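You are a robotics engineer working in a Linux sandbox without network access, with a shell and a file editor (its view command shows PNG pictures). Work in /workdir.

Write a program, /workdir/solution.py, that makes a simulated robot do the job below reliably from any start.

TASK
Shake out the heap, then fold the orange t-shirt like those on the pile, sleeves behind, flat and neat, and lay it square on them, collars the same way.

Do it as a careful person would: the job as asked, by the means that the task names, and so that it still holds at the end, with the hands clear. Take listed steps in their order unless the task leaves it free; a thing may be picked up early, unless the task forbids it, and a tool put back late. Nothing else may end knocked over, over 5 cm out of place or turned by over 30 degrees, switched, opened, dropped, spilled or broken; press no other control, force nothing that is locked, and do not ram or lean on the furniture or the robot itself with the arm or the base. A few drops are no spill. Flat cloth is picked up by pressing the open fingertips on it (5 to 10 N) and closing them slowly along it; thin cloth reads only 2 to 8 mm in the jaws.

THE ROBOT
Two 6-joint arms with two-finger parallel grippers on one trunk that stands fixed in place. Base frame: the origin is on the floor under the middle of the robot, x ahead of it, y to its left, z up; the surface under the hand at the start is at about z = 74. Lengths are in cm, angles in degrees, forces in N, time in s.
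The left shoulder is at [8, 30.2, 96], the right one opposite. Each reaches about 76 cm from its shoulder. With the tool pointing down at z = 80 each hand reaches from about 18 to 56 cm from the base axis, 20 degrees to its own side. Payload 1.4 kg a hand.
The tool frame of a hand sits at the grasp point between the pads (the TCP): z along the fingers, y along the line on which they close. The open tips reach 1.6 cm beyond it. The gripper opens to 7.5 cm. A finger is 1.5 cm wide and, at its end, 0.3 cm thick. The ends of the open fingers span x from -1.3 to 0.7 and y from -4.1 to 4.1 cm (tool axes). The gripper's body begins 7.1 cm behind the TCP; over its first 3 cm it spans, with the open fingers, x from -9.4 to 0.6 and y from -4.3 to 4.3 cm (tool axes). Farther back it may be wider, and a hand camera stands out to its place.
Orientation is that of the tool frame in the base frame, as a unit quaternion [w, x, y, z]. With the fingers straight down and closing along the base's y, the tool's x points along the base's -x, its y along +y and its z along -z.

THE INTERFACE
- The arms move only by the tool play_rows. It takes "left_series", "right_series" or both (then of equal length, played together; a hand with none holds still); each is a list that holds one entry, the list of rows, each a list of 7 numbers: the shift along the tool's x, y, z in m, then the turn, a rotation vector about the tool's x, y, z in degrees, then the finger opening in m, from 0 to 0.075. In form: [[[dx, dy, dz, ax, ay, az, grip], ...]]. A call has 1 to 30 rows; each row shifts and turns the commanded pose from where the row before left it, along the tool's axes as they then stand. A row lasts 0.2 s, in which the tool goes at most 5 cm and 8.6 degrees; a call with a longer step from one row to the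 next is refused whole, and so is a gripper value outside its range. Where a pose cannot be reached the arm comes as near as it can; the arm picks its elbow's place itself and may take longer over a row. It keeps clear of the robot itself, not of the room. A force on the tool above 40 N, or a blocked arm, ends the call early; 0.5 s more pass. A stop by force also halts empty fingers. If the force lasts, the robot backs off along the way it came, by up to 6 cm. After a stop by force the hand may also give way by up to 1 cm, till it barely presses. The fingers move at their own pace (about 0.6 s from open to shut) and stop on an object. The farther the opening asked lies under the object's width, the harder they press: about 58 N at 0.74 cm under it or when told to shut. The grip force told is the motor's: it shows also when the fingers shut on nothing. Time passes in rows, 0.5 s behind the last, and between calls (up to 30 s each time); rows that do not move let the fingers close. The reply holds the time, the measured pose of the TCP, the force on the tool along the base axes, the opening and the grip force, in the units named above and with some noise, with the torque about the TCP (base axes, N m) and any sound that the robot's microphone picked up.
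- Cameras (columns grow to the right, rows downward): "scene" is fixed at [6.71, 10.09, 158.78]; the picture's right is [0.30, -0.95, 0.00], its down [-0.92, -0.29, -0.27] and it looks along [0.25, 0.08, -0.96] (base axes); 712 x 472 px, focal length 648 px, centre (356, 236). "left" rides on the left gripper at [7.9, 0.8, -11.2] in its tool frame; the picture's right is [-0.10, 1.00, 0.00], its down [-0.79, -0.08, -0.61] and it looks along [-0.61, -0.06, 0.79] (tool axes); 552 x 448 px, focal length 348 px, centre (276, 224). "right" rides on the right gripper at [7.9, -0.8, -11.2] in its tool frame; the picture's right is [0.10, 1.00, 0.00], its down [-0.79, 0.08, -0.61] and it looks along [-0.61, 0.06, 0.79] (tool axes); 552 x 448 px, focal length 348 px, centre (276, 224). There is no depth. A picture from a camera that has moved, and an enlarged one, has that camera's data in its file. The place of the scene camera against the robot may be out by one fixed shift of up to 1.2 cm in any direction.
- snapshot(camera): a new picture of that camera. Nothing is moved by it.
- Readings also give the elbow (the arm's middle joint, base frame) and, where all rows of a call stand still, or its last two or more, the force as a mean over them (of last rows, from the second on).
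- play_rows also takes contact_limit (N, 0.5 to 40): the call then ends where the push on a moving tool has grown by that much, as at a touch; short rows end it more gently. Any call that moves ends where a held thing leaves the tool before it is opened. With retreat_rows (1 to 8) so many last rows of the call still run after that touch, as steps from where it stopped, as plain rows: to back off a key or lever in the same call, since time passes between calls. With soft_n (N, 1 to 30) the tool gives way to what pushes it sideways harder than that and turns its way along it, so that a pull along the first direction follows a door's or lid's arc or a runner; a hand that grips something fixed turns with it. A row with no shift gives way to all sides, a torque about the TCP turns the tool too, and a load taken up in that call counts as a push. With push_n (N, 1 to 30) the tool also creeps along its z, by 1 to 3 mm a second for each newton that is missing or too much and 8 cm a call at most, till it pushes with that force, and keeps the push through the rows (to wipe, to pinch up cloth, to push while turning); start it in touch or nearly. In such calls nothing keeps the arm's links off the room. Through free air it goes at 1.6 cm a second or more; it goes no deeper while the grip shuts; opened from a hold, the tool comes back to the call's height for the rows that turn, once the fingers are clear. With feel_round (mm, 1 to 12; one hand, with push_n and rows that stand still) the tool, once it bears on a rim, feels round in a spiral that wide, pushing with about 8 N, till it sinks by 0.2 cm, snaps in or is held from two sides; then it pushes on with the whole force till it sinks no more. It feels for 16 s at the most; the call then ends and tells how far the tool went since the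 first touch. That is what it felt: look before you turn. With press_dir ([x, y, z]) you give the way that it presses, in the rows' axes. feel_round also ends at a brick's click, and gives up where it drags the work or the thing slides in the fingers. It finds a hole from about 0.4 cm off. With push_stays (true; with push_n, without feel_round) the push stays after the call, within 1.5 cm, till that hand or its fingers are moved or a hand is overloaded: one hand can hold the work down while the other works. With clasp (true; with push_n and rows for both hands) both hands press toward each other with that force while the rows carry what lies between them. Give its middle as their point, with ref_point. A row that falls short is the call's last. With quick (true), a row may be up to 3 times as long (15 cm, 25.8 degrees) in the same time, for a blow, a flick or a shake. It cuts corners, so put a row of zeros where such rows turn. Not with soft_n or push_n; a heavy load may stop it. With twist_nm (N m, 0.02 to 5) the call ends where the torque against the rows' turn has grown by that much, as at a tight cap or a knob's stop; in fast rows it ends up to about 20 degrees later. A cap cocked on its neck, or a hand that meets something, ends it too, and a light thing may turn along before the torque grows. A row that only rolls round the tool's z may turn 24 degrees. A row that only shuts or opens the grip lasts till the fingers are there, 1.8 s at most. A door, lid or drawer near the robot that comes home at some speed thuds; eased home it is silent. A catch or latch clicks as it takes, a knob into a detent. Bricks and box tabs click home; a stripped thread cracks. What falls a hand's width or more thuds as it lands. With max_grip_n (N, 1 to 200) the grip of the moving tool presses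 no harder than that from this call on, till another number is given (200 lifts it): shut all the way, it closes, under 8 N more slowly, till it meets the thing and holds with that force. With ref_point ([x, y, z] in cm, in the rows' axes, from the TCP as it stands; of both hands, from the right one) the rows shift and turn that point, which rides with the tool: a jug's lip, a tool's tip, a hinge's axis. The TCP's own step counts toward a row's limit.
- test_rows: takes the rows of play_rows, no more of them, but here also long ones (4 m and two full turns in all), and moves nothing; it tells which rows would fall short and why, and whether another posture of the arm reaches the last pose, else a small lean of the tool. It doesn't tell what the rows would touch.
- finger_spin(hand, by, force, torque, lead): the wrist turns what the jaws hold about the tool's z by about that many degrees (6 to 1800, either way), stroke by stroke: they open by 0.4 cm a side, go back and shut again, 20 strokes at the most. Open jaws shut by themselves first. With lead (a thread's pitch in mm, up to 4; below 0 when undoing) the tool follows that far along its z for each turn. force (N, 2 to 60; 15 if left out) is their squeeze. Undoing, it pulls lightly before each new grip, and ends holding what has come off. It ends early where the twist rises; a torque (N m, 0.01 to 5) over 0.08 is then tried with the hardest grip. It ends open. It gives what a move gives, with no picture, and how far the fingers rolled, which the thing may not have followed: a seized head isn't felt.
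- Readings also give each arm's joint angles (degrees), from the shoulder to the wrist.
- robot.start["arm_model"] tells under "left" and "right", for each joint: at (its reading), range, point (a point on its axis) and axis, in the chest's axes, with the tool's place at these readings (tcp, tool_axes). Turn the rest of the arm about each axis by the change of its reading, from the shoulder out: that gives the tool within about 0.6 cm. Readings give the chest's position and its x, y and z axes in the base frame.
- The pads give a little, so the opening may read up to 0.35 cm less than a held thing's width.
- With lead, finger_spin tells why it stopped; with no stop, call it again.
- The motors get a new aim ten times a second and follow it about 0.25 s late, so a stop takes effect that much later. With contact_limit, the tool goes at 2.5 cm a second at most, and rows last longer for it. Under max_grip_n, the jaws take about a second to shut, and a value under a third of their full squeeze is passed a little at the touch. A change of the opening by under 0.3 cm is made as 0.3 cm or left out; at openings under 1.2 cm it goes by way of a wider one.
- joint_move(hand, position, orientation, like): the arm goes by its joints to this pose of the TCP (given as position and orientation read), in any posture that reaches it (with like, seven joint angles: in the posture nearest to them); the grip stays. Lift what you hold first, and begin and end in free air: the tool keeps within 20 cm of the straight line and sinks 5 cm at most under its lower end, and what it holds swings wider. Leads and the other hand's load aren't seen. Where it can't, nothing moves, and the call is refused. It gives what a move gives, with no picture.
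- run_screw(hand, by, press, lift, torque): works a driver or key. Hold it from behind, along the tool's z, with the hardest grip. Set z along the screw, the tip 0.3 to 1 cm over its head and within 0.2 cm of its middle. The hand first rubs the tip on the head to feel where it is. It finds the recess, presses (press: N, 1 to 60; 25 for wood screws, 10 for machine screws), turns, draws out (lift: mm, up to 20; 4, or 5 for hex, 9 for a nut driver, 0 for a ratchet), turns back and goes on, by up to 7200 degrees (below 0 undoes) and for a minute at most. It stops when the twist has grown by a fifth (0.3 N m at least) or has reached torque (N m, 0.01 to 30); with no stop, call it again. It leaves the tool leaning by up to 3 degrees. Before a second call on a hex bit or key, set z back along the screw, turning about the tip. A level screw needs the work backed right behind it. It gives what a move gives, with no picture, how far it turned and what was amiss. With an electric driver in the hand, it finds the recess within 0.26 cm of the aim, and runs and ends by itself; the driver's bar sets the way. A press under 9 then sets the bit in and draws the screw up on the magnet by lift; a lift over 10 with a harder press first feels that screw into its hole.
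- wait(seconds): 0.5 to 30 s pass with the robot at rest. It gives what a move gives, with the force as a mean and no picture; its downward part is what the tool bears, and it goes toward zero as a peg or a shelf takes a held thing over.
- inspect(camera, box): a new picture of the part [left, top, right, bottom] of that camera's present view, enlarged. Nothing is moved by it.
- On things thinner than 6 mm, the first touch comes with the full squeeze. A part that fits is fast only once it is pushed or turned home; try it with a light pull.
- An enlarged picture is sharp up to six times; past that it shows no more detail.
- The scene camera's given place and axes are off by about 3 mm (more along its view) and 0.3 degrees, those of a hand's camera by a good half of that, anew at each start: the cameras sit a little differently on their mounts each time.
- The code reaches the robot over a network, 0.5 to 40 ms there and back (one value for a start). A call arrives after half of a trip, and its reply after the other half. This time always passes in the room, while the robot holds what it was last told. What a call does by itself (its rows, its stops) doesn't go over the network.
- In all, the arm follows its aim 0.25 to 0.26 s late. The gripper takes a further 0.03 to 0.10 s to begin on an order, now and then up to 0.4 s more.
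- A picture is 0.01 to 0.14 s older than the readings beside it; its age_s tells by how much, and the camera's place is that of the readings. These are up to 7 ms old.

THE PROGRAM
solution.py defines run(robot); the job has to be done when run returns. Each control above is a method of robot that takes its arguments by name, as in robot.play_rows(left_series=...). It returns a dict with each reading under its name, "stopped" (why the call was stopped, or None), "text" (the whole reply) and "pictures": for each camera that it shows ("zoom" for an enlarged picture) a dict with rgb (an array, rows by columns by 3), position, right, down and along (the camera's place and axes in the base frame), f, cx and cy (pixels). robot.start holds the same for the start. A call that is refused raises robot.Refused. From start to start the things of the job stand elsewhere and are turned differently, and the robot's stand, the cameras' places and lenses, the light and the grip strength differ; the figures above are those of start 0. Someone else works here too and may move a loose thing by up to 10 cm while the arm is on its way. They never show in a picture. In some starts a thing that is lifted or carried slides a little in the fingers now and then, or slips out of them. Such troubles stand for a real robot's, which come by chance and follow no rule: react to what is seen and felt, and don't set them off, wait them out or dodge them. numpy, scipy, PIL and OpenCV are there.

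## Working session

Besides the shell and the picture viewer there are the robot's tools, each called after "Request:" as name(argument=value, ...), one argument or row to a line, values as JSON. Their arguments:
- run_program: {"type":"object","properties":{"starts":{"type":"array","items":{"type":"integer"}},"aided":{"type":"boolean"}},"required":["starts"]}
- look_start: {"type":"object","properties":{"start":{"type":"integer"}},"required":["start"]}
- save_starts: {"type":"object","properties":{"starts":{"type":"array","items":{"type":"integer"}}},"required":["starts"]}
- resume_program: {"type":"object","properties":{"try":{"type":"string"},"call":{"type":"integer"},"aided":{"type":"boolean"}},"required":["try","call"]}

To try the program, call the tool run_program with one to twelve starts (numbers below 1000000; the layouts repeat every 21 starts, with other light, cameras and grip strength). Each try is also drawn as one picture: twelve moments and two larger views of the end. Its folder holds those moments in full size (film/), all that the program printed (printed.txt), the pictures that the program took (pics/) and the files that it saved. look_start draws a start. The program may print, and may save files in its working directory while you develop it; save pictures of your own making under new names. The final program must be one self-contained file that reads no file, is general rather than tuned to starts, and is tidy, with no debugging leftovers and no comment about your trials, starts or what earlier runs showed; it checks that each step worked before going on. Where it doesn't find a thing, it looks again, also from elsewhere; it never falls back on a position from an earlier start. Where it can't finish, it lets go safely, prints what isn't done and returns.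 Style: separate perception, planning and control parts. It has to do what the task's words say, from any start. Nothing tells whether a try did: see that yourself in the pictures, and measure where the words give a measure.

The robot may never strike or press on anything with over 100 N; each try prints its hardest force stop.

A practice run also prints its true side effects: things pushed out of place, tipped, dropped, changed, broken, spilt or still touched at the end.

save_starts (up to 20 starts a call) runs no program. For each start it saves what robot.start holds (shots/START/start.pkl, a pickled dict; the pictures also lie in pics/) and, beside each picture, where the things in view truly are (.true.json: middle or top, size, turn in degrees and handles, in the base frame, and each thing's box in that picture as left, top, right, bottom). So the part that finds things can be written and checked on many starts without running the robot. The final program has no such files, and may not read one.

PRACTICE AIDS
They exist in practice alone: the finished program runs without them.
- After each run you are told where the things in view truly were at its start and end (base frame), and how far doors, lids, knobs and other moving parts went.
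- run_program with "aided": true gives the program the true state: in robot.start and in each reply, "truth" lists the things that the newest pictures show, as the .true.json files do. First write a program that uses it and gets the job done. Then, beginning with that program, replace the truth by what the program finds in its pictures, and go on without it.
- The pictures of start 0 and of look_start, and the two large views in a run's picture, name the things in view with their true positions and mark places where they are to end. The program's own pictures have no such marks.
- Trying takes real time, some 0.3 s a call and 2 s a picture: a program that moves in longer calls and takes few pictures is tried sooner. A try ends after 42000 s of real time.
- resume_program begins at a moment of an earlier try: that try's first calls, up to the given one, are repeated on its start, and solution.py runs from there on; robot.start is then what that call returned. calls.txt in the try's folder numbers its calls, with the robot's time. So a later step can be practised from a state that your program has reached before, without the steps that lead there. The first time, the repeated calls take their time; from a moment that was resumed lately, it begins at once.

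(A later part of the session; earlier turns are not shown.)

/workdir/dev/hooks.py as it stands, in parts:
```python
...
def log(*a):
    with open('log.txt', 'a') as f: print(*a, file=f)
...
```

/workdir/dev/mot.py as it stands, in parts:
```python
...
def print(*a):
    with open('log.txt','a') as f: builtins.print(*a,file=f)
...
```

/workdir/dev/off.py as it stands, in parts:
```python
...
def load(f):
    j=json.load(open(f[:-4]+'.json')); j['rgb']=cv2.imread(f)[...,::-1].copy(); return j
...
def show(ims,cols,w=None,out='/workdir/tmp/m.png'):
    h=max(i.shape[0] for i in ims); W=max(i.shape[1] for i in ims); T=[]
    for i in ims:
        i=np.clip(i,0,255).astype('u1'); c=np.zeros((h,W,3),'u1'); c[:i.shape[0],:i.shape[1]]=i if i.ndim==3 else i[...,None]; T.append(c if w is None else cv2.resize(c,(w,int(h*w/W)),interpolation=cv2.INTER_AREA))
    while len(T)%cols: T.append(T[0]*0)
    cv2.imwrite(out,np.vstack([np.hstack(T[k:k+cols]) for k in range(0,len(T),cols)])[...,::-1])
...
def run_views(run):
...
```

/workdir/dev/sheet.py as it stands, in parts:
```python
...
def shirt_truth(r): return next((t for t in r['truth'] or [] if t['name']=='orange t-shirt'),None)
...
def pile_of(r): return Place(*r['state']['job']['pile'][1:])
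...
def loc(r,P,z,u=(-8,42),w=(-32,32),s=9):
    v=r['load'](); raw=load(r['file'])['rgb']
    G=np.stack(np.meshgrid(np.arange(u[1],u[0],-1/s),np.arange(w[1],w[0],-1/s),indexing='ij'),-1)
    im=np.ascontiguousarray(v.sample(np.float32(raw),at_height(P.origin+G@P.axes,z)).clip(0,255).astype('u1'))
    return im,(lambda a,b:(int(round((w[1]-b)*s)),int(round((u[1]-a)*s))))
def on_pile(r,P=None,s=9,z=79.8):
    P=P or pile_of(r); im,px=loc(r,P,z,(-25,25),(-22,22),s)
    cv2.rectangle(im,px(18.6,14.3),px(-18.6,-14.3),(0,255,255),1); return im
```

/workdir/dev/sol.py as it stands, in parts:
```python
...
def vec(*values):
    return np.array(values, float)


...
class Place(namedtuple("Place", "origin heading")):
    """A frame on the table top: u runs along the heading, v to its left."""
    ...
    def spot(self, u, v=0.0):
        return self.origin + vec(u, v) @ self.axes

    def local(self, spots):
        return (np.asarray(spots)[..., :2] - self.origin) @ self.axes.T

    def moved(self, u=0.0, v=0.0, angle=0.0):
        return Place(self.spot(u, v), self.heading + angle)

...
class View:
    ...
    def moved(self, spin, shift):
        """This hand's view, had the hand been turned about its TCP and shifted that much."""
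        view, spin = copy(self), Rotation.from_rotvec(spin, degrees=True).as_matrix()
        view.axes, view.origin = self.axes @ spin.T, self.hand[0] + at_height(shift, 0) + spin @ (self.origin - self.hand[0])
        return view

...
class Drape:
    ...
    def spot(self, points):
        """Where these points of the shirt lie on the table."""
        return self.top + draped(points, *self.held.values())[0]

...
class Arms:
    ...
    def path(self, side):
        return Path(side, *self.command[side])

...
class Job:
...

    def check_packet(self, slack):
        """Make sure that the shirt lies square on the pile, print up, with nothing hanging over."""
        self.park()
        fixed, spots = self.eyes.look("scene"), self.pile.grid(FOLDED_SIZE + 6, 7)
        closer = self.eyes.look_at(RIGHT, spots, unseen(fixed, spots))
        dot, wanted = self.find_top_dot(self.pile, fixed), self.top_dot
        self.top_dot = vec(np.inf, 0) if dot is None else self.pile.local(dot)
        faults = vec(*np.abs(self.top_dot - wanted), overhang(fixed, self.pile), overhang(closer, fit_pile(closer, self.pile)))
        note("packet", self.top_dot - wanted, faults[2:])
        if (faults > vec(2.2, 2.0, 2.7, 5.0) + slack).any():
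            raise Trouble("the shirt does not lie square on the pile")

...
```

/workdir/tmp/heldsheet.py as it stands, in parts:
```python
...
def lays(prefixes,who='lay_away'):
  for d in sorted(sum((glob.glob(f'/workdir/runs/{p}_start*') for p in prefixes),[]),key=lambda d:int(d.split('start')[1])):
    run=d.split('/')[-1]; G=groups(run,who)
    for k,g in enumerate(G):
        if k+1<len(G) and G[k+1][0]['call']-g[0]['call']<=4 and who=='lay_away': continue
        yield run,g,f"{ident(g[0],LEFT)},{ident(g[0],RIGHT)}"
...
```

```bash
cd /workdir; cat tmp/pk.py; grep -E "LOCAL|laid|packet|half|top dot" runs/054_start{101,102,103,107,109,111}/log.txt | grep -v '^.*#' | sed 's/runs.054_start//; s/.log.txt//' | cut -c1-260
```

```text
import sys; sys.path.insert(0,'/workdir/dev')
from sheet import *
ims=[]
for run in sys.argv[1:]:
    R=run_views(run)
    rs=[r for r in R if r['camera']=='scene' and not r['zoom'] and ('check' in r['who'] or '_check' in r['who'])]
    if not rs: continue
    r=rs[0]
    T=[x for x in r['truth'] if x['name'].startswith('folded') and x['centre'][2]>77]
    P=Place(vec(*T[0]['centre'][:2]),T[0]['yaw']+90) if T else pile_of(r)
    im=on_pile(r,P,s=10,z=80.5); cv2.putText(im,run.split('start')[1],(4,14),0,.5,(255,255,255),1); ims.append(im)
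show(ims,min(3,len(ims)))
101:   ridge Ridge(half=np.float64(20.913640665570433), twists=(np.float64(94.10404474382466), np.float64(82.05042762674344)))
101:   half (36.5,35.9,-37.7) 35.1 -24.69 24.15 -35.66 14.71 1.44
101:   top dot [-2.9  0.3]
101:   top dot [-2.8 -0.2]
101:   half (36.5,35.9,-37.6) 35.08 -24.7 24.11 -35.62 14.71 1.44
101:   ridge Ridge(half=np.float64(12.122322507802423), twists=(np.float64(-103.86141526558615), np.float64(-66.63377425864694)))
101:   LOCAL laid own [[9.2, 4.6], [8.8, -10.6], [2.7, -2.1], [-2.2, -4.0], [14.0, -1.2]] box [[12.4, -14.4], [11.1, 13.4], [-20.0, 13.0], [-18.7, -14.4]] 0.3 85.8
101:   laid [-0.8 -1.2  1.2]
101:   LOCAL free own [[9.0, 4.7], [8.9, -10.7], [2.7, -2.1], [-2.3, -4.2], [13.9, -0.9]] box [[12.7, -15.7], [10.8, 13.6], [-20.4, 12.7], [-19.1, -16.5]] 0.32 83.7
101:   packet [-1.4 -1.1] [3.6 0. ]
101:   top dot [-4.  -0.9]
101:   top dot [-3.7 -1.7]
101:   LOCAL end own [[9.2, 4.6], [8.8, -10.9], [2.7, -2.1], [-2.2, -4.1], [13.9, -1.1]] box [[12.5, -15.9], [11.1, 13.5], [-20.1, 13.2], [-19.4, -16.2]] 0.31 83.7
102:   ridge Ridge(half=np.float64(20.561339308050563), twists=(np.float64(92.9251934769), np.float64(92.35877572096439)))
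102:   half (35.3,36.8,-38.9) 35.43 -23.88 23.64 -32.43 15.53 0.99
102:   ridge Ridge(half=np.float64(21.828035307821033), twists=(np.float64(93.39803323273867), np.float64(90.48270701036796)))
102:   half (35.1,37.0,-39.1) 34.75 -25.6 22.69 -35.56 15.53 1.88
102:   top dot [-2.3  0.6]
102:   top dot [-1.   0.4]
102:   half (35.1,37.0,-39.0) 34.72 -25.6 22.68 -35.97 15.53 1.88
102:   ridge Ridge(half=np.float64(11.925444334117804), twists=(np.float64(-118.42116197654903), np.float64(-63.013207442923004)))
102:   LOCAL laid own [[13.2, 6.3], [6.1, -9.8], [3.8, -5.1], [-0.5, -4.3], [14.0, -2.1]] box [[13.2, -13.4], [13.8, 12.1], [-17.6, 12.4], [-16.4, -16.2]] 0.29 83.9
102:   laid [0. 0. 0.]
102:   LOCAL free own [[12.7, 6.8], [5.8, -9.5], [3.6, -4.8], [-0.9, -4.1], [13.6, -1.7]] box [[12.3, -14.4], [13.1, 12.6], [-18.3, 12.3], [-18.2, -16.0]] 0.3 83.5
102:   packet [-0.6 -1.2] [3.2 1.1]
102:   top dot [-1.   0.5]
102:   top dot [-2.5  0.8]
102:   LOCAL end own [[40.9, 72.7], [23.7, 50.8], [18.7, 48.7], [25.0, 68.1], [19.6, 63.7]] box [[12.8, 41.8], [22.0, 37.1], [41.4, 74.9], [24.6, 78.8]] 0.23 85.6
103:   ridge Ridge(half=np.float64(21.326317469385383), twists=(np.float64(93.51617858925471), np.float64(91.65257303924642)))
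103:   half (35.9,36.4,-37.9) 37.03 -23.23 25.44 -40.4 15.75 -0.4
103:   top dot [-3.2 -0.8]
103:   top dot [-2.8  0.2]
103:   half (35.9,36.4,-37.9) 36.68 -23.23 25.01 -40.44 15.75 -0.4
103:   ridge Ridge(half=np.float64(12.179427333595074), twists=(np.float64(-107.78209407590477), np.float64(-70.16042583718854)))
103:   LOCAL laid own [[5.1, 0.3], [5.8, -11.0], [5.0, -2.8], [-1.2, 0.2], [14.8, -0.5]] box [[12.3, -14.2], [12.5, 12.1], [-21.1, 14.2], [-20.1, -10.4]] 0.3 84.1
103:   laid [-1.8 -0.7 -1.2]
103:   LOCAL laid own [[8.0, -1.4], [7.5, -10.5], [6.4, -2.2], [1.3, -1.7], [16.8, -0.3]] box [[14.4, -14.0], [14.6, 12.4], [-18.1, 12.6], [-18.2, -10.9]] 0.29 84.0
103:   laid [-0.1 -0.9 -1.2]
103:   LOCAL free own [[8.3, -1.6], [8.2, -10.8], [6.8, -2.6], [1.7, -2.2], [17.0, -0.3]] box [[15.4, -14.6], [14.5, 12.3], [-18.2, 11.6], [-16.7, -12.2]] 0.3 83.9
103:   packet [-0.1 -0.8] [0.  1.7]
103:   top dot [-3.2 -1.1]
103:   top dot None
103:   LOCAL end own [[8.0, -1.2], [7.7, -10.3], [6.4, -2.0], [1.3, -1.6], [16.7, 0.1]] box [[-17.2, -11.3], [14.8, -14.3], [14.4, 12.6], [-18.3, 12.4]] 0.3 83.9
107:   ridge Ridge(half=np.float64(21.624263875357553), twists=(np.float64(90.89586592646776), np.float64(87.84911904319745)))
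107:   half (35.6,36.6,-40.1) 36.65 -24.21 23.29 -38.61 16.24 0.23
107:   top dot [-2.9  0.3]
107:   top dot [-3.1 -0.6]
107:   half (35.6,36.6,-40.1) 36.61 -24.17 23.29 -38.56 16.24 0.23
107:   ridge Ridge(half=np.float64(10.82621256349355), twists=(np.float64(-111.96928456411052), np.float64(-71.09416586300227)))
107:   LOCAL laid own [[6.3, 2.2], [0.2, -13.7], [6.1, -8.4], [-1.9, 4.8], [14.4, 0.3]] box [[11.4, -14.7], [11.8, 12.3], [-21.5, 13.5], [-17.4, -13.3]] 0.3 84.6
107:   laid [-1.1 -1.3 -1.2]
107:   LOCAL free own [[7.4, 2.7], [1.6, -14.0], [7.2, -8.0], [-1.0, 5.1], [15.6, 0.9]] box [[12.9, -14.5], [12.6, 12.9], [-20.6, 13.8], [-16.5, -12.8]] 0.31 83.9
107:   packet [-1.5 -0.9] [3.5 2.4]
107:   top dot [-4.3 -1.1]
107:   top dot [-4.3 -1.4]
107:   top dot [-3.8 -2. ]
107:   LOCAL end own [[6.4, 2.3], [0.4, -14.5], [6.1, -8.5], [-1.8, 4.9], [14.6, 0.3]] box [[-16.5, -14.1], [13.6, -12.8], [11.9, 12.3], [-21.5, 13.5]] 0.31 83.9
109:   ridge Ridge(half=np.float64(21.13727599432116), twists=(np.float64(92.70447922980941), np.float64(90.50783494777215)))
109:   half (35.8,36.5,-37.7) 36.42 -23.6 24.81 -38.74 15.12 -1.44
109:   top dot [-3.   0.2]
109:   top dot [-4.4 -0.4]
109:   half (35.8,36.5,-38.1) 36.76 -23.78 24.58 -39.09 15.18 -1.29
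109:   ridge Ridge(half=np.float64(12.06010092103108), twists=(np.float64(-112.90458787530744), np.float64(-72.22304115684662)))
109:   LOCAL laid own [[9.3, 0.7], [7.4, -11.3], [1.4, -2.7], [3.4, 6.7], [14.6, -2.1]] box [[12.7, -15.3], [12.9, 12.2], [-19.4, 12.0], [-16.0, -18.0]] 0.3 84.8
109:   laid [-1.4 -1.1 -1.2]
109:   LOCAL free own [[9.5, 1.4], [7.5, -10.7], [1.7, -1.9], [3.7, 7.4], [15.0, -1.2]] box [[12.1, -16.6], [13.1, 13.0], [-19.3, 12.7], [-18.5, -15.8]] 0.31 83.1
109:   packet [-1.5 -0.9] [0.  0.5]
109:   top dot [-4.7  0.9]
109:   top dot [-3.3 -1.3]
109:   LOCAL end own [[9.3, 0.7], [7.2, -11.3], [1.5, -2.5], [3.5, 6.7], [14.9, -1.8]] box [[11.9, -17.2], [12.9, 12.4], [-19.5, 12.1], [-18.8, -16.4]] 0.31 83.1
111:   ridge Ridge(half=np.float64(21.232736150357486), twists=(np.float64(86.31662211435446), np.float64(89.1104833450911)))
111:   half (36.5,35.9,-39.7) 35.36 -24.55 23.47 -38.17 14.59 0.73
111:   top dot [-2.9  0.1]
111:   top dot [-2.8 -0.2]
111:   half (36.5,35.9,-39.8) 35.31 -24.59 23.48 -38.32 14.59 0.73
111:   ridge Ridge(half=np.float64(12.026639056019974), twists=(np.float64(-111.00159153735007), np.float64(-62.296390634589585)))
111:   LOCAL laid own [[14.4, 7.3], [6.2, -16.6], [6.6, -5.5], [4.4, 4.5], [16.2, -2.3]] box [[14.3, -13.7], [15.5, 13.3], [-16.1, 15.1], [-17.1, -11.5]] 0.3 84.8
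111:   laid [ 0.9 -1.  -1.2]
111:   LOCAL free own [[13.9, 7.0], [6.2, -16.1], [6.4, -5.9], [4.0, 4.0], [16.0, -2.3]] box [[15.0, -14.3], [14.8, 13.2], [-16.8, 14.1], [-17.2, -13.4]] 0.31 83.1
111:   packet [ 0.8 -0.7] [3.3 1.4]
111:   top dot [-2.6 -1.9]
111:   top dot [-2.5 -1.3]
111:   top dot [-2.5 -1.3]
111:   top dot [-2.5 -1.3]
111:   LOCAL end own [[14.3, 7.2], [6.0, -15.7], [6.5, -5.4], [4.4, 4.6], [16.2, -2.2]] box [[14.9, -14.1], [15.5, 13.4], [-16.1, 15.2], [-17.2, -12.3]] 0.31 83.1
```

```bash
cd /workdir; cat > tmp/pk3.py <<'E'
import sys; sys.path.insert(0,'/workdir/dev')
from sheet import *
ims=[]
for d in sorted(sum((glob.glob(f'/workdir/runs/{p}') for p in sys.argv[1:]),[])):
    run=d.split('/')[-1]; R=run_views(run)
    rs=[r for r in R if not r['zoom'] and 'check_packet' in r['who']]
    if not rs: continue
    P=None
    for r in rs:
        T=[x for x in r['truth'] or [] if x['name'].startswith('folded') and x['centre'][2]>77]
        P=Place(vec(*T[0]['centre'][:2]),T[0]['yaw']+90) if T else P or pile_of(r)
        if r['camera']=='scene' or 'look_at' in r['who']:
            im=on_pile(r,P,s=9,z=81); cv2.putText(im,run.split('start')[1]+' #%d '%r['call']+r['camera'],(4,14),0,.5,(255,255,255),1); ims.append(im)
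show(ims,min(4,len(ims)))
E
rm -f tmp/m.png; python3 tmp/pk3.py '054_start*'; ls runs/054_start101 runs/054_start101/film
```

```text
runs/054_start101:
calls.txt
ck.pkl
film
film.png
log.txt
pics
printed.txt
solution.py
views.pkl

runs/054_start101/film:
00_0s.png
01_70s.png
02_161s.png
03_261s.png
04_371s.png
05_486s.png
06_582s.png
07_660s.png
08_751s.png
09_776s.png
10_809s.png
11_838s.png
```

View /workdir/tmp/m.png

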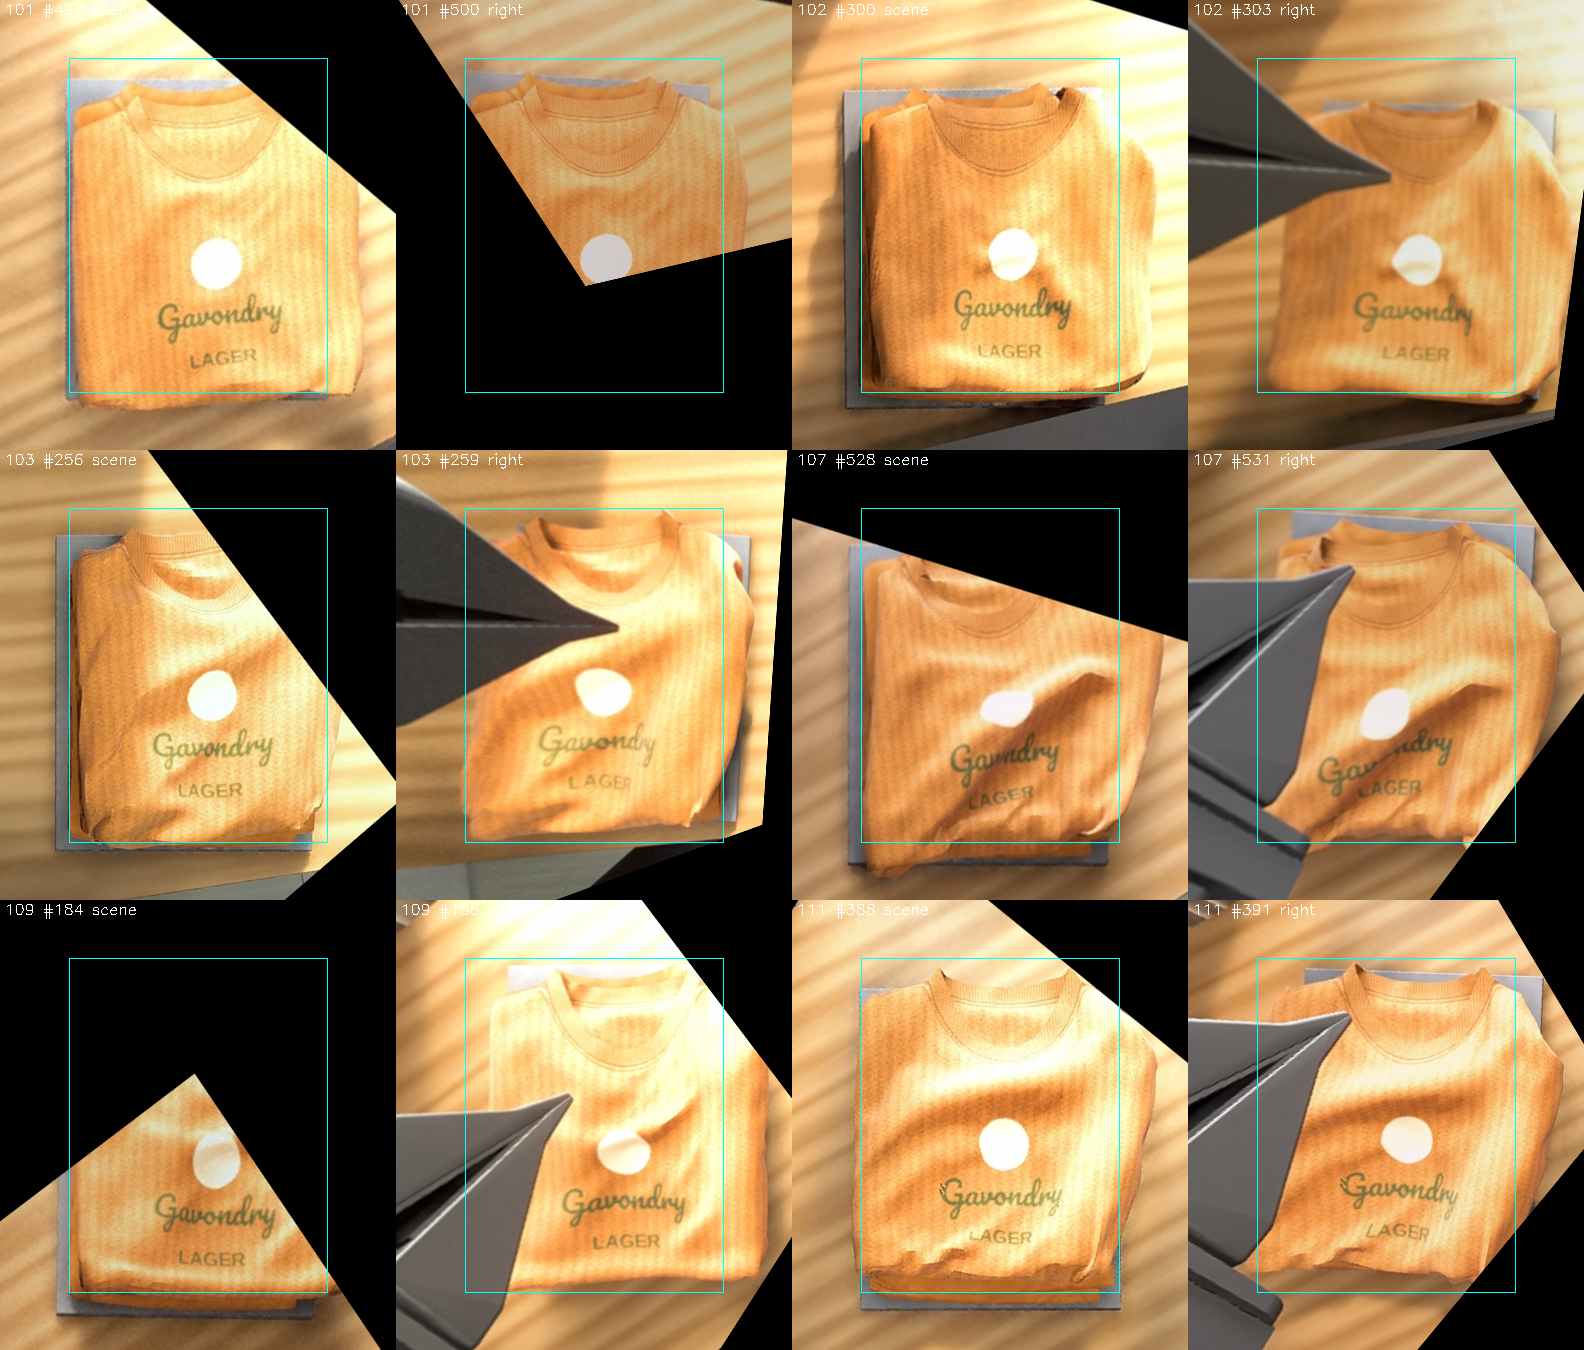

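```bash
cd /workdir; cat > tmp/pk4.py <<'E'
import sys; sys.path.insert(0,'/workdir/dev')
from sheet import *
first=True
for d in sorted(sum((glob.glob(f'/workdir/runs/{p}') for p in sys.argv[1:]),[]),key=lambda d:int(d.split('start')[1])):
    run=d.split('/')[-1]; R=pickle.load(open(d+'/views.pkl','rb'))
    for r in R:
        if r['camera']!='scene' or r['zoom'] or not ('_check' in r['who'] or 'tr<_lay_error' in r['who'] or r['who'].startswith('tr')): continue
        T=[x for x in r['truth'] if x['name'].startswith('folded') and x['centre'][2]>77]; t=shirt_truth(r)
        if not t or t['top_z']<80 or not r['state']['job'].get('on_pile',True): continue
        if first: print(t); print(T); first=False
        B=pile_of(r); P=Place(vec(*T[0]['centre'][:2]),T[0]['yaw']+90) if T else B
        box=P.local(np.array(t['corners'])); o=[np.argmax(box@s) for s in ((-1,1),(-1,-1),(1,-1),(1,1))]
        print(run[9:],r['call'],r['who'][:14],'T' if T else '-','belief',P.local(B.origin),round(B.heading-P.heading,1),'hd',round(P.heading),'| NL NR FR FL',*box[o],'neck',P.local(vec(*t['neck'])),'ctr',P.local(vec(*t['centre'])),t.get('size'),t['top_z'])
E
python3 tmp/pk4.py '052_start*' '053_start*' '054_start*'; grep -h -E "   laid|   half" runs/052_start*/log.txt | head -40
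```

```text
{'name': 'orange t-shirt', 'centre': [45.4, -24.1, 80.0], 'corners': [[52.1, -43.5, 79.2], [68.2, -20.4, 79.4], [40.4, -2.5, 78.7], [25.5, -25.0, 80.3]], 'top_z': 84.6, 'own_corners': [[57.5, -26.6, 79.1], [44.2, -39.1, 79.1], [49.5, -30.9, 79.0], [51.9, -25.8, 79.0]], 'lies_open': 0.32, 'neck': [62.2, -33.2, 79.1]}
[{'name': 'folded orange t-shirt', 'centre': [51.3, -26.2, 77.9], 'size': [28.6, 37.2, 2.0], 'yaw': -127.0, 'tilt': 0, 'foot_top_z': [77.0, 78.9]}]
88 235 tr<_lay_error< T belief [-1.5 -0.4] -1.1 hd -37 | NL NR FR FL [-23.   12.4] [-21.3 -14.6] [ 11.1 -13.3] [10.  14.8] neck [12.9  1. ] ctr [-6.  -1.9] None 84.6
88 242 tr<_lay_error< T belief [-1.5 -0.4] -1.1 hd -37 | NL NR FR FL [-21.4  15.1] [-20.1 -12.7] [ 11.  -15.1] [14.2 12.3] neck [15.   0.3] ctr [-4.5 -1. ] None 85.2
88 245 tr<_check<fold - belief [0. 0.] 0.0 hd -38 | NL NR FR FL [-20.2  15.2] [-17.9 -14.1] [ 14.6 -13.5] [15.5 13.1] neck [16.5  1.1] ctr [-3.  -0.6] None 84.3
88 285 tr T belief [-1.5  0.3] 0.7 hd -13 | NL NR FR FL [-21.5  15.2] [-19.9 -14.2] [ 12.9 -14.4] [14.2 12.3] neck [15.   0.2] ctr [-4.6 -1.1] None 84.2
   half (35.2,36.9,-38.4) 37.57 -24.38 24.08 -37.4 16.31 0.1
   half (35.3,36.9,-38.4) 37.75 -24.39 24.07 -37.39 16.31 0.1
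   laid [-1.  -1.5  8. ]
   laid [-0.6 -0.9 -5. ]
   laid [0.1 0.7 0. ]
   half (35.0,37.1,-37.0) 37.12 -23.61 24.16 -36.0 16.62 -0.33
   half (35.0,37.1,-37.0) 37.13 -23.61 24.16 -35.99 16.61 -0.33
   laid [-2.6 -1.   5.5]
   laid [-0.9 -0.4  0.5]
   half (35.2,36.9,-40.6) 36.41 -24.04 23.77 -40.1 16.23 1.53
   half (35.2,36.9,-40.6) 36.41 -24.0 23.8 -40.11 16.16 1.49
   laid [-0.  -1.3  2.5]
   half (35.8,36.4,-38.9) 35.27 -23.84 21.08 -40.91 15.41 -0.91
   half (35.8,36.4,-38.8) 35.27 -23.73 21.07 -40.83 15.41 -0.91
   laid [-2.5 -1.8  0. ]
   laid [0.8 0.7 0. ]
   half (35.4,36.7,-35.1) 36.52 -22.77 24.31 -37.63 15.81 -1.43
   half (35.4,36.7,-35.2) 36.43 -22.73 23.9 -37.74 15.81 -1.43
   laid [0. 0. 0.]
   half (36.0,36.3,-38.8) 37.07 -23.55 24.75 -36.32 16.32 -1.23
   half (36.0,36.3,-38.8) 36.93 -23.61 24.75 -36.77 16.31 -1.23
   laid [-3.6 -1.8  8.5]
   laid [-0.1 -0.  -2.5]
   half (35.8,36.4,-34.0) 36.09 -21.69 25.28 -30.53 15.24 -1.89
   half (35.8,36.4,-34.0) 36.09 -21.72 25.28 -31.03 15.24 -1.89
   laid [-1.3 -1.8  5. ]
   laid [-1.  -0.9  3. ]Traceback (most recent call last):
  File "/workdir/tmp/pk4.py", line 5, in <module>
    run=d.split('/')[-1]; R=pickle.load(open(d+'/views.pkl','rb'))
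                                        ~~~~^^^^^^^^^^^^^^^^^^^^^
FileNotFoundError: [Errno 2] No such file or directory: '/workdir/runs/053_start88/views.pkl'
```

```bash
cd /workdir; sed -i "s/    run=d.split('\/')\[-1\]; R=pickle.load(open(d+'\/views.pkl','rb'))/    run=d.split('\/')[-1]; R=pickle.load(open(d+'\/views.pkl','rb')) if os.path.exists(d+'\/views.pkl') else []/; s/if first: print(t); print(T); first=False/pass/; s/,t.get('size'),t\['top_z'\]/,t['top_z']/" tmp/pk4.py; python3 tmp/pk4.py '052_start*' '054_start*' | sed 's/tr<_lay_error</laid/; s/tr<_check<fold/free/; s/NL NR FR FL//; s/  */ /g'
```

```text
88 235 laid T belief [-1.5 -0.4] -1.1 hd -37 | [-23. 12.4] [-21.3 -14.6] [ 11.1 -13.3] [10. 14.8] neck [12.9 1. ] ctr [-6. -1.9] 84.6
88 242 laid T belief [-1.5 -0.4] -1.1 hd -37 | [-21.4 15.1] [-20.1 -12.7] [ 11. -15.1] [14.2 12.3] neck [15. 0.3] ctr [-4.5 -1. ] 85.2
88 245 free - belief [0. 0.] 0.0 hd -38 | [-20.2 15.2] [-17.9 -14.1] [ 14.6 -13.5] [15.5 13.1] neck [16.5 1.1] ctr [-3. -0.6] 84.3
88 285 tr T belief [-1.5 0.3] 0.7 hd -13 | [-21.5 15.2] [-19.9 -14.2] [ 12.9 -14.4] [14.2 12.3] neck [15. 0.2] ctr [-4.6 -1.1] 84.2
89 231 laid T belief [-0.1 0.4] -0.5 hd -15 | [-19.2 13.7] [-18.8 -13.4] [17.9 -7.9] [12.1 16.2] neck [15.7 -0. ] ctr [-3.1 -0.4] 83.3
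89 234 free - belief [0. 0.] 0.0 hd -16 | [-19.2 13.2] [-18.3 -14.9] [18. -8.2] [12.1 15.9] neck [15.9 -0.4] ctr [-3. -0.8] 83.2
89 274 tr T belief [0.2 0.6] 0.3 hd 7 | [-19.1 14. ] [-18.5 -14. ] [18. -8.] [12.3 16.1] neck [15.8 -0.1] ctr [-3.1 -0.3] 83.2
90 131 laid T belief [-1.1 0.1] -1.4 hd -31 | [-23.2 13.7] [-17.8 -12.5] [ 12.4 -12.4] [ 9.4 14.3] neck [12.6 -1.4] ctr [-5.2 -0.8] 84.7
90 138 laid T belief [-1.1 0.2] -1.4 hd -31 | [-20.6 19.3] [-15.2 -10.6] [ 15.2 -10.9] [12.8 16.3] neck [16. 0.7] ctr [-2.4 2.2] 84.4
90 141 free - belief [0. 0.] 0.0 hd -32 | [-19.9 18.7] [-15.2 -11.1] [ 16.8 -11. ] [13.6 16.6] neck [17.1 1.1] ctr [-1.3 2.1] 83.5
90 179 tr T belief [-0.9 0.7] -2.0 hd -8 | [-20.4 18.4] [-16.6 -10.6] [ 15.4 -11.3] [12.8 16.4] neck [16. 0.9] ctr [-2.4 2.2] 83.5
93 116 laid T belief [-0. -0.3] -0.3 hd -35 | [-22.6 13.4] [-17.3 -16. ] [ 13.5 -12.1] [10.1 13.9] neck [13.5 0.2] ctr [-4.9 -0.9] 84.2
93 119 free - belief [0. 0.] 0.0 hd -35 | [-22.6 13.5] [-17.9 -16.3] [ 13.7 -11.8] [10. 14.3] neck [13.5 0.6] ctr [-4.9 -0.7] 83.1
93 156 tr T belief [-1.3 0.7] 1.1 hd -18 | [-22.6 13.5] [-18. -16.6] [ 13.6 -12.1] [ 9.9 14.1] neck [13.4 0.4] ctr [-5. -0.9] 83.1
94 144 laid T belief [ 0. -0.5] -2.1 hd -7 | [-21.4 13. ] [-20.3 -13.4] [ 11.7 -14.9] [ 9.6 14.7] neck [12.3 0.7] ctr [-5.9 -1. ] 84.0
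94 151 laid T belief [ 0. -0.5] -2.1 hd -7 | [-15.5 20. ] [-18.7 -10.1] [ 12.9 -15.2] [13.9 14.5] neck [15.3 0.3] ctr [-3.1 1.4] 84.4
94 154 free - belief [0. 0.] 0.0 hd -9 | [-16.4 19.8] [-18.1 -11.5] [ 13.3 -14.4] [13.4 15.6] neck [15.2 1.5] ctr [-3.2 1.8] 84.1
94 191 tr - belief [0. 0.] 0.0 hd 16 | [-17.1 17.7] [-16.8 -13. ] [ 14.6 -13.2] [12.2 16.7] neck [15.2 2.7] ctr [-3.1 1.6] 84.0
97 206 laid T belief [-0.3 0. ] 0.9 hd -16 | [-20.4 9.1] [-20.3 -14.5] [ 12.8 -13.9] [13.9 11.5] neck [15.7 1.4] ctr [-3. -2.5] 83.7
97 212 laid T belief [-0.3 0. ] 0.9 hd -16 | [-19.2 12.1] [-19.2 -13.9] [ 12.8 -13.8] [15.2 10.9] neck [16.8 1.4] ctr [-2.6 -1.3] 83.6
97 215 free - belief [0. 0.] 0.0 hd -15 | [-18.6 12.5] [-18.8 -15. ] [ 13.4 -14.2] [16.1 10.3] neck [17.3 1.2] ctr [-2.3 -1.2] 83.5
97 247 tr T belief [-0.5 0.1] 2.4 hd 5 | [-19.3 11.9] [-18.7 -15.9] [ 13.3 -13.9] [15.4 10.7] neck [16.8 1.6] ctr [-2.6 -1.4] 83.5
100 121 laid T belief [-0.9 -0.6] -1.7 hd -13 | [-21.9 13.3] [-21.3 -13.7] [ 11.7 -13.6] [12. 13.3] neck [14.2 1. ] ctr [-5.1 -1.2] 83.3
100 127 laid T belief [-0.9 -0.6] -1.7 hd -13 | [-19.5 17.2] [-22.3 -11.1] [ 9.2 -14.8] [13.4 12.8] neck [14.1 -0.7] ctr [-5. -0.2] 83.8
100 134 laid T belief [-0.9 -0.6] -1.7 hd -13 | [-20.1 18.1] [-20.1 -11.1] [ 12. -12.4] [13.4 16.8] neck [16.1 2.1] ctr [-3.5 2.2] 84.3
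100 137 free - belief [0. 0.] 0.0 hd -15 | [-19. 19.1] [-18.6 -11.3] [ 13.3 -11.6] [13.8 17.9] neck [16.9 3.1] ctr [-2.8 2.6] 84.2
100 172 tr T belief [-0.8 0.7] 1.1 hd 21 | [-19.4 17.8] [-19.9 -11.3] [ 12. -12.5] [13.5 16.9] neck [16. 2.1] ctr [-3.5 2.2] 84.2
101 493 laid T belief [0.1 0.1] -0.9 hd -27 | [-20. 13.] [-18.7 -14.4] [ 12.4 -14.4] [11.1 13.4] neck [14. -1.2] ctr [-4.3 -2.2] 85.8
101 496 free - belief [0. 0.] 0.0 hd -28 | [-20.4 12.7] [-19.1 -16.5] [ 12.7 -15.7] [10.8 13.6] neck [13.9 -0.9] ctr [-4.4 -2.5] 83.7
101 497 look<check_pac - belief [0. 0.] 0.0 hd -28 | [-20.4 12.7] [-19.1 -16.5] [ 12.7 -15.7] [10.8 13.6] neck [13.9 -0.9] ctr [-4.4 -2.5] 83.7
101 523 tr T belief [0.2 0.3] 0.9 hd -7 | [-20.1 13.2] [-19.4 -16.2] [ 12.5 -15.9] [11.1 13.5] neck [13.9 -1.1] ctr [-4.4 -2.4] 83.7
102 296 laid T belief [ 0.4 -0.2] -1.2 hd -12 | [-17.6 12.4] [-16.4 -16.2] [ 13.2 -13.4] [13.8 12.1] neck [14. -2.1] ctr [-2.9 -3.1] 83.9
102 299 free - belief [0. 0.] 0.0 hd -13 | [-18.3 12.3] [-18.2 -16. ] [ 12.3 -14.4] [13.1 12.6] neck [13.6 -1.7] ctr [-3.4 -3. ] 83.5
102 300 look<check_pac - belief [0. 0.] 0.0 hd -13 | [-18.3 12.3] [-18.2 -16. ] [ 12.3 -14.4] [13.1 12.6] neck [13.6 -1.7] ctr [-3.4 -3. ] 83.5
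103 245 laid T belief [-0.3 0.6] -1.7 hd -7 | [-21.1 14.2] [-20.1 -10.4] [ 12.3 -14.2] [12.5 12.1] neck [14.8 -0.5] ctr [-3.9 -1. ] 84.1
103 252 laid T belief [-0.3 0.6] -1.7 hd -7 | [-18.1 12.6] [-18.2 -10.9] [ 14.4 -14. ] [14.6 12.4] neck [16.8 -0.3] ctr [-1.6 -1.1] 84.0
103 255 free - belief [0. 0.] 0.0 hd -9 | [-18.2 11.6] [-16.7 -12.2] [ 15.4 -14.6] [14.5 12.3] neck [17. -0.3] ctr [-1.4 -1.7] 83.9
103 256 look<check_pac - belief [0. 0.] 0.0 hd -9 | [-18.2 11.6] [-16.7 -12.2] [ 15.4 -14.6] [14.5 12.3] neck [17. -0.3] ctr [-1.4 -1.7] 83.9
103 290 tr T belief [0.2 0.6] -1.8 hd 28 | [-18.3 12.4] [-17.2 -11.3] [ 14.8 -14.3] [14.4 12.6] neck [16.7 0.1] ctr [-1.7 -1. ] 83.9
107 524 laid T belief [-1. -0.3] -0.7 hd -32 | [-21.5 13.5] [-17.4 -13.3] [ 11.4 -14.7] [11.8 12.3] neck [14.4 0.3] ctr [-4.3 -2.3] 84.6
107 527 free - belief [0. 0.] 0.0 hd -33 | [-20.6 13.8] [-16.5 -12.8] [ 12.9 -14.5] [12.6 12.9] neck [15.6 0.9] ctr [-3.2 -2. ] 83.9
107 528 look<check_pac - belief [0. 0.] 0.0 hd -33 | [-20.6 13.8] [-16.5 -12.8] [ 12.9 -14.5] [12.6 12.9] neck [15.6 0.9] ctr [-3.2 -2. ] 83.9
107 567 tr T belief [-1.1 -0.4] -1.6 hd -7 | [-21.5 13.5] [-16.5 -14.1] [ 13.6 -12.8] [11.9 12.3] neck [14.6 0.3] ctr [-4.3 -2.4] 83.9
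109 180 laid T belief [-0.2 -0.7] 0.1 hd -36 | [-19.4 12. ] [-16. -18.] [ 12.7 -15.3] [12.9 12.2] neck [14.6 -2.1] ctr [-3.5 -2.2] 84.8
109 183 free - belief [0. 0.] 0.0 hd -36 | [-19.3 12.7] [-18.5 -15.8] [ 12.1 -16.6] [13.1 13. ] neck [15. -1.2] ctr [-3.2 -1.6] 83.1
109 184 look<check_pac - belief [0. 0.] 0.0 hd -36 | [-19.3 12.7] [-18.5 -15.8] [ 12.1 -16.6] [13.1 13. ] neck [15. -1.2] ctr [-3.2 -1.6] 83.1
109 236 tr T belief [ 0.1 -0.7] 1.0 hd -15 | [-19.5 12.1] [-18.8 -16.4] [ 11.9 -17.2] [12.9 12.4] neck [14.9 -1.8] ctr [-3.3 -2.2] 83.1
111 384 laid T belief [0.4 0.6] -1.3 hd -30 | [-16.1 15.1] [-17.1 -11.5] [ 14.3 -13.7] [15.5 13.3] neck [16.2 -2.3] ctr [-1. -1.2] 84.8
111 387 free - belief [0. 0.] 0.0 hd -31 | [-16.8 14.1] [-17.2 -13.4] [ 15. -14.3] [14.8 13.2] neck [16. -2.3] ctr [-1.3 -1.9] 83.1
111 388 look<check_pac - belief [0. 0.] 0.0 hd -31 | [-16.8 14.1] [-17.2 -13.4] [ 15. -14.3] [14.8 13.2] neck [16. -2.3] ctr [-1.3 -1.9] 83.1
111 440 tr T belief [0.6 0.8] -1.9 hd -9 | [-16.1 15.2] [-17.2 -12.3] [ 14.9 -14.1] [15.5 13.4] neck [16.2 -2.2] ctr [-1. -1.3] 83.1
```

```bash
cd /workdir; cat tmp/sidepinch.py | head -40; python3 tmp/sidepinch.py 052 054 2>&1 | cut -c1-220 | head -40
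```

```text
import sys,re; sys.path.insert(0,'/workdir/dev')
from off import *
for run in sys.argv[1:]:
    ck=pickle.load(open(f'/workdir/runs/{run}/ck.pkl','rb')); L=open(f'/workdir/runs/{run}/log.txt').read().split('\n')
    R=run_views(run)
    half=[l for l in L if l.strip().startswith('half')][-1]; w=re.findall(r'-?[\d.]+',half); w=list(map(float,w))
    fold=Place(vec(*w[:2]),w[2]); top=Place(fold.spot(w[7],w[8]),w[6]).moved(-w[7])
    print('==',run,np.round(top.origin,1),top.heading)
    for k,l in enumerate(L):
        if '[press_and_close<pinch<take_side_line' in l:
            t=float(re.search(r' t=([\d.]+)',l).group(1)); call=int(l[1:].split()[0]); _,key,st=[c for c in ck if c[0]==t][0]
            for r in R:
                if call-3<=r['call']<call and 'pinch' in r:
                    s=r['camera']; j=SIDES.index(s); p=vec(*key[3*j:3*j+3]); hp,hF=r['poses'][s]; F=r['state']['command'][s][1]
                    pin,shift=r['pinch']; tip=p+TIP*F[:,2]
                    print('  ',s[0],'want',top.local(pin[0]),'shift',shift@top.axes.T,'read-steered',(tip[:2]-pin[0]+shift)@top.axes.T,'z %.1f'%tip[2],'yaw %.0f'%wrap(yaw_of(F)-top.heading),'z axis',np.round(np.degrees(np.arcsin(F[:2,2]@top.axes.T))),'gap',re.findall(r' g([\d.]+)',l)[min(j,len(re.findall(r' g([\d.]+)',l))-1)])
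Traceback (most recent call last):
  File "/workdir/tmp/sidepinch.py", line 4, in <module>
    ck=pickle.load(open(f'/workdir/runs/{run}/ck.pkl','rb')); L=open(f'/workdir/runs/{run}/log.txt').read().split('\n')
                   ~~~~^^^^^^^^^^^^^^^^^^^^^^^^^^^^^^^^^^^^
FileNotFoundError: [Errno 2] No such file or directory: '/workdir/runs/052/ck.pkl'
```

```bash
cd /workdir; cat > tmp/bench3.py <<'E'
import sys,re; sys.path.insert(0,'/workdir/dev')
from sheet import *
ims=[]
for d in sorted(sum((glob.glob(f'/workdir/runs/{p}_start*') for p in sys.argv[1:]),[]),key=lambda d:int(d.split('start')[1])):
    run=d.split('/')[-1]; L=open(d+'/log.txt').read().split('\n')
    ks=[k for k,l in enumerate(L) if '[press_and_close<pinch<take_side_line' in l]
    if not ks: continue
    k=ks[0]; call=int(L[k][1:].split()[0]); half=[l for l in L[:k] if l.strip().startswith('half')][-1]; w=list(map(float,re.findall(r'-?[\d.]+',half)))
    fold=Place(vec(*w[:2]),w[2]); top=Place(fold.spot(w[7],w[8]),w[6]).moved(-w[7])
    R=run_views(run); r=[r for r in R if r['call']<call and r['camera']=='scene' and not r['zoom']][-1]; t=shirt_truth(r)
    own=top.local(np.array(t['own_corners']+[t['neck']]))
    print(run[9:],'Ha,Hb,Sb,Sa,N',*own,'gaps',re.findall(r' g([\d.]+)',L[k]),'len',w[3],'u',w[7],'hd-fold',round(w[6]-w[2],1))
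    im,px=loc(r,top,74.8,(-4,42),(-38,38),5)
    for q,c in zip(own,[(0,0,255),(0,160,255),(0,160,0),(0,255,0),(255,255,255)]): cv2.circle(im,px(*q),4,c,-1)
    for u in (1,26): cv2.drawMarker(im,px(u,-14.3),(255,0,255),cv2.MARKER_CROSS,12,2)
    cv2.putText(im,run[9:],(4,14),0,.5,(255,255,255),1); ims.append(im)
show(ims,5)
E
rm -f tmp/m.png; python3 tmp/bench3.py 052 054
```

```text
88 Ha,Hb,Sb,Sa,N [31.2 24.4] [ 24.8 -22.4] [ 26.6 -20.6] [25.2 27.4] [36.6  0.8] gaps ['0.64', '0.67'] len 37.13 u 16.61 hd-fold 1.0
89 Ha,Hb,Sb,Sa,N [29.3 20.2] [ 25.5 -21.1] [ 24.8 -26.9] [22.6 23.5] [35.3 -0.8] gaps ['0.66', '0.61'] len 36.41 u 16.16 hd-fold 0.5
90 Ha,Hb,Sb,Sa,N [31.  22.6] [ 31.2 -23.7] [ 19.4 -27.5] [24. 25.] [35.  -1.2] gaps ['0.0', '0.59'] len 35.27 u 15.41 hd-fold -2.0
93 Ha,Hb,Sb,Sa,N [29.7 23.7] [ 27.6 -20.1] [ 23.4 -32.7] [24.  29.2] [35.5  0.8] gaps ['0.54', '0.65'] len 36.43 u 15.81 hd-fold -2.5
94 Ha,Hb,Sb,Sa,N [30.3 19.6] [ 24.  -20.1] [ 23.9 -21.3] [21.5 33.2] [34.8  0.8] gaps ['0.68', '0.68'] len 36.93 u 16.31 hd-fold 2.0
97 Ha,Hb,Sb,Sa,N [29.4 22.1] [ 27.8 -20.3] [ 24.2 -20.8] [25.9 20.4] [35.5  0.9] gaps ['0.42', '0.73'] len 36.09 u 15.24 hd-fold 3.0
100 Ha,Hb,Sb,Sa,N [27.7 22.5] [ 26.1 -21.4] [ 25.3 -20.5] [23.1 23.4] [36.8  1.1] gaps ['0.64', '0.67'] len 37.75 u 16.31 hd-fold 1.0
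101 Ha,Hb,Sb,Sa,N [32.9 19.4] [ 27.4 -26.9] [ 18.8 -27.8] [17.7 30.4] [33.6 -0.5] gaps ['0.82', '0.61'] len 35.08 u 14.71 hd-fold 2.0
102 Ha,Hb,Sb,Sa,N [32. 21.] [ 24.4 -22.9] [ 19.8 -30.8] [20.4 27.3] [32.9 -1.4] gaps ['0.63', '0.48'] len 34.72 u 15.53 hd-fold 3.0
103 Ha,Hb,Sb,Sa,N [26.6 23.8] [ 30.2 -20.7] [ 20.5 -24.8] [22.1 25.5] [35.8 -0.2] gaps ['0.31', '0.6'] len 36.68 u 15.75 hd-fold -2.5
107 Ha,Hb,Sb,Sa,N [28.8 21.1] [ 24.6 -19.3] [ 26.6 -23.9] [20.9 25.6] [36.7  0. ] gaps ['0.41', '0.7'] len 36.61 u 16.24 hd-fold 1.5
109 Ha,Hb,Sb,Sa,N [30.3 25.1] [ 30.  -20.6] [ 22.8 -25.9] [23.4 27.7] [34.6  0.6] gaps ['0.43', '0.69'] len 36.76 u 15.18 hd-fold -1.0
111 Ha,Hb,Sb,Sa,N [31.7 17.4] [ 23.8 -21.9] [ 16.7 -26.9] [22. 25.] [33.4 -1.2] gaps ['0.27', '0.76'] len 35.31 u 14.59 hd-fold 1.5
```

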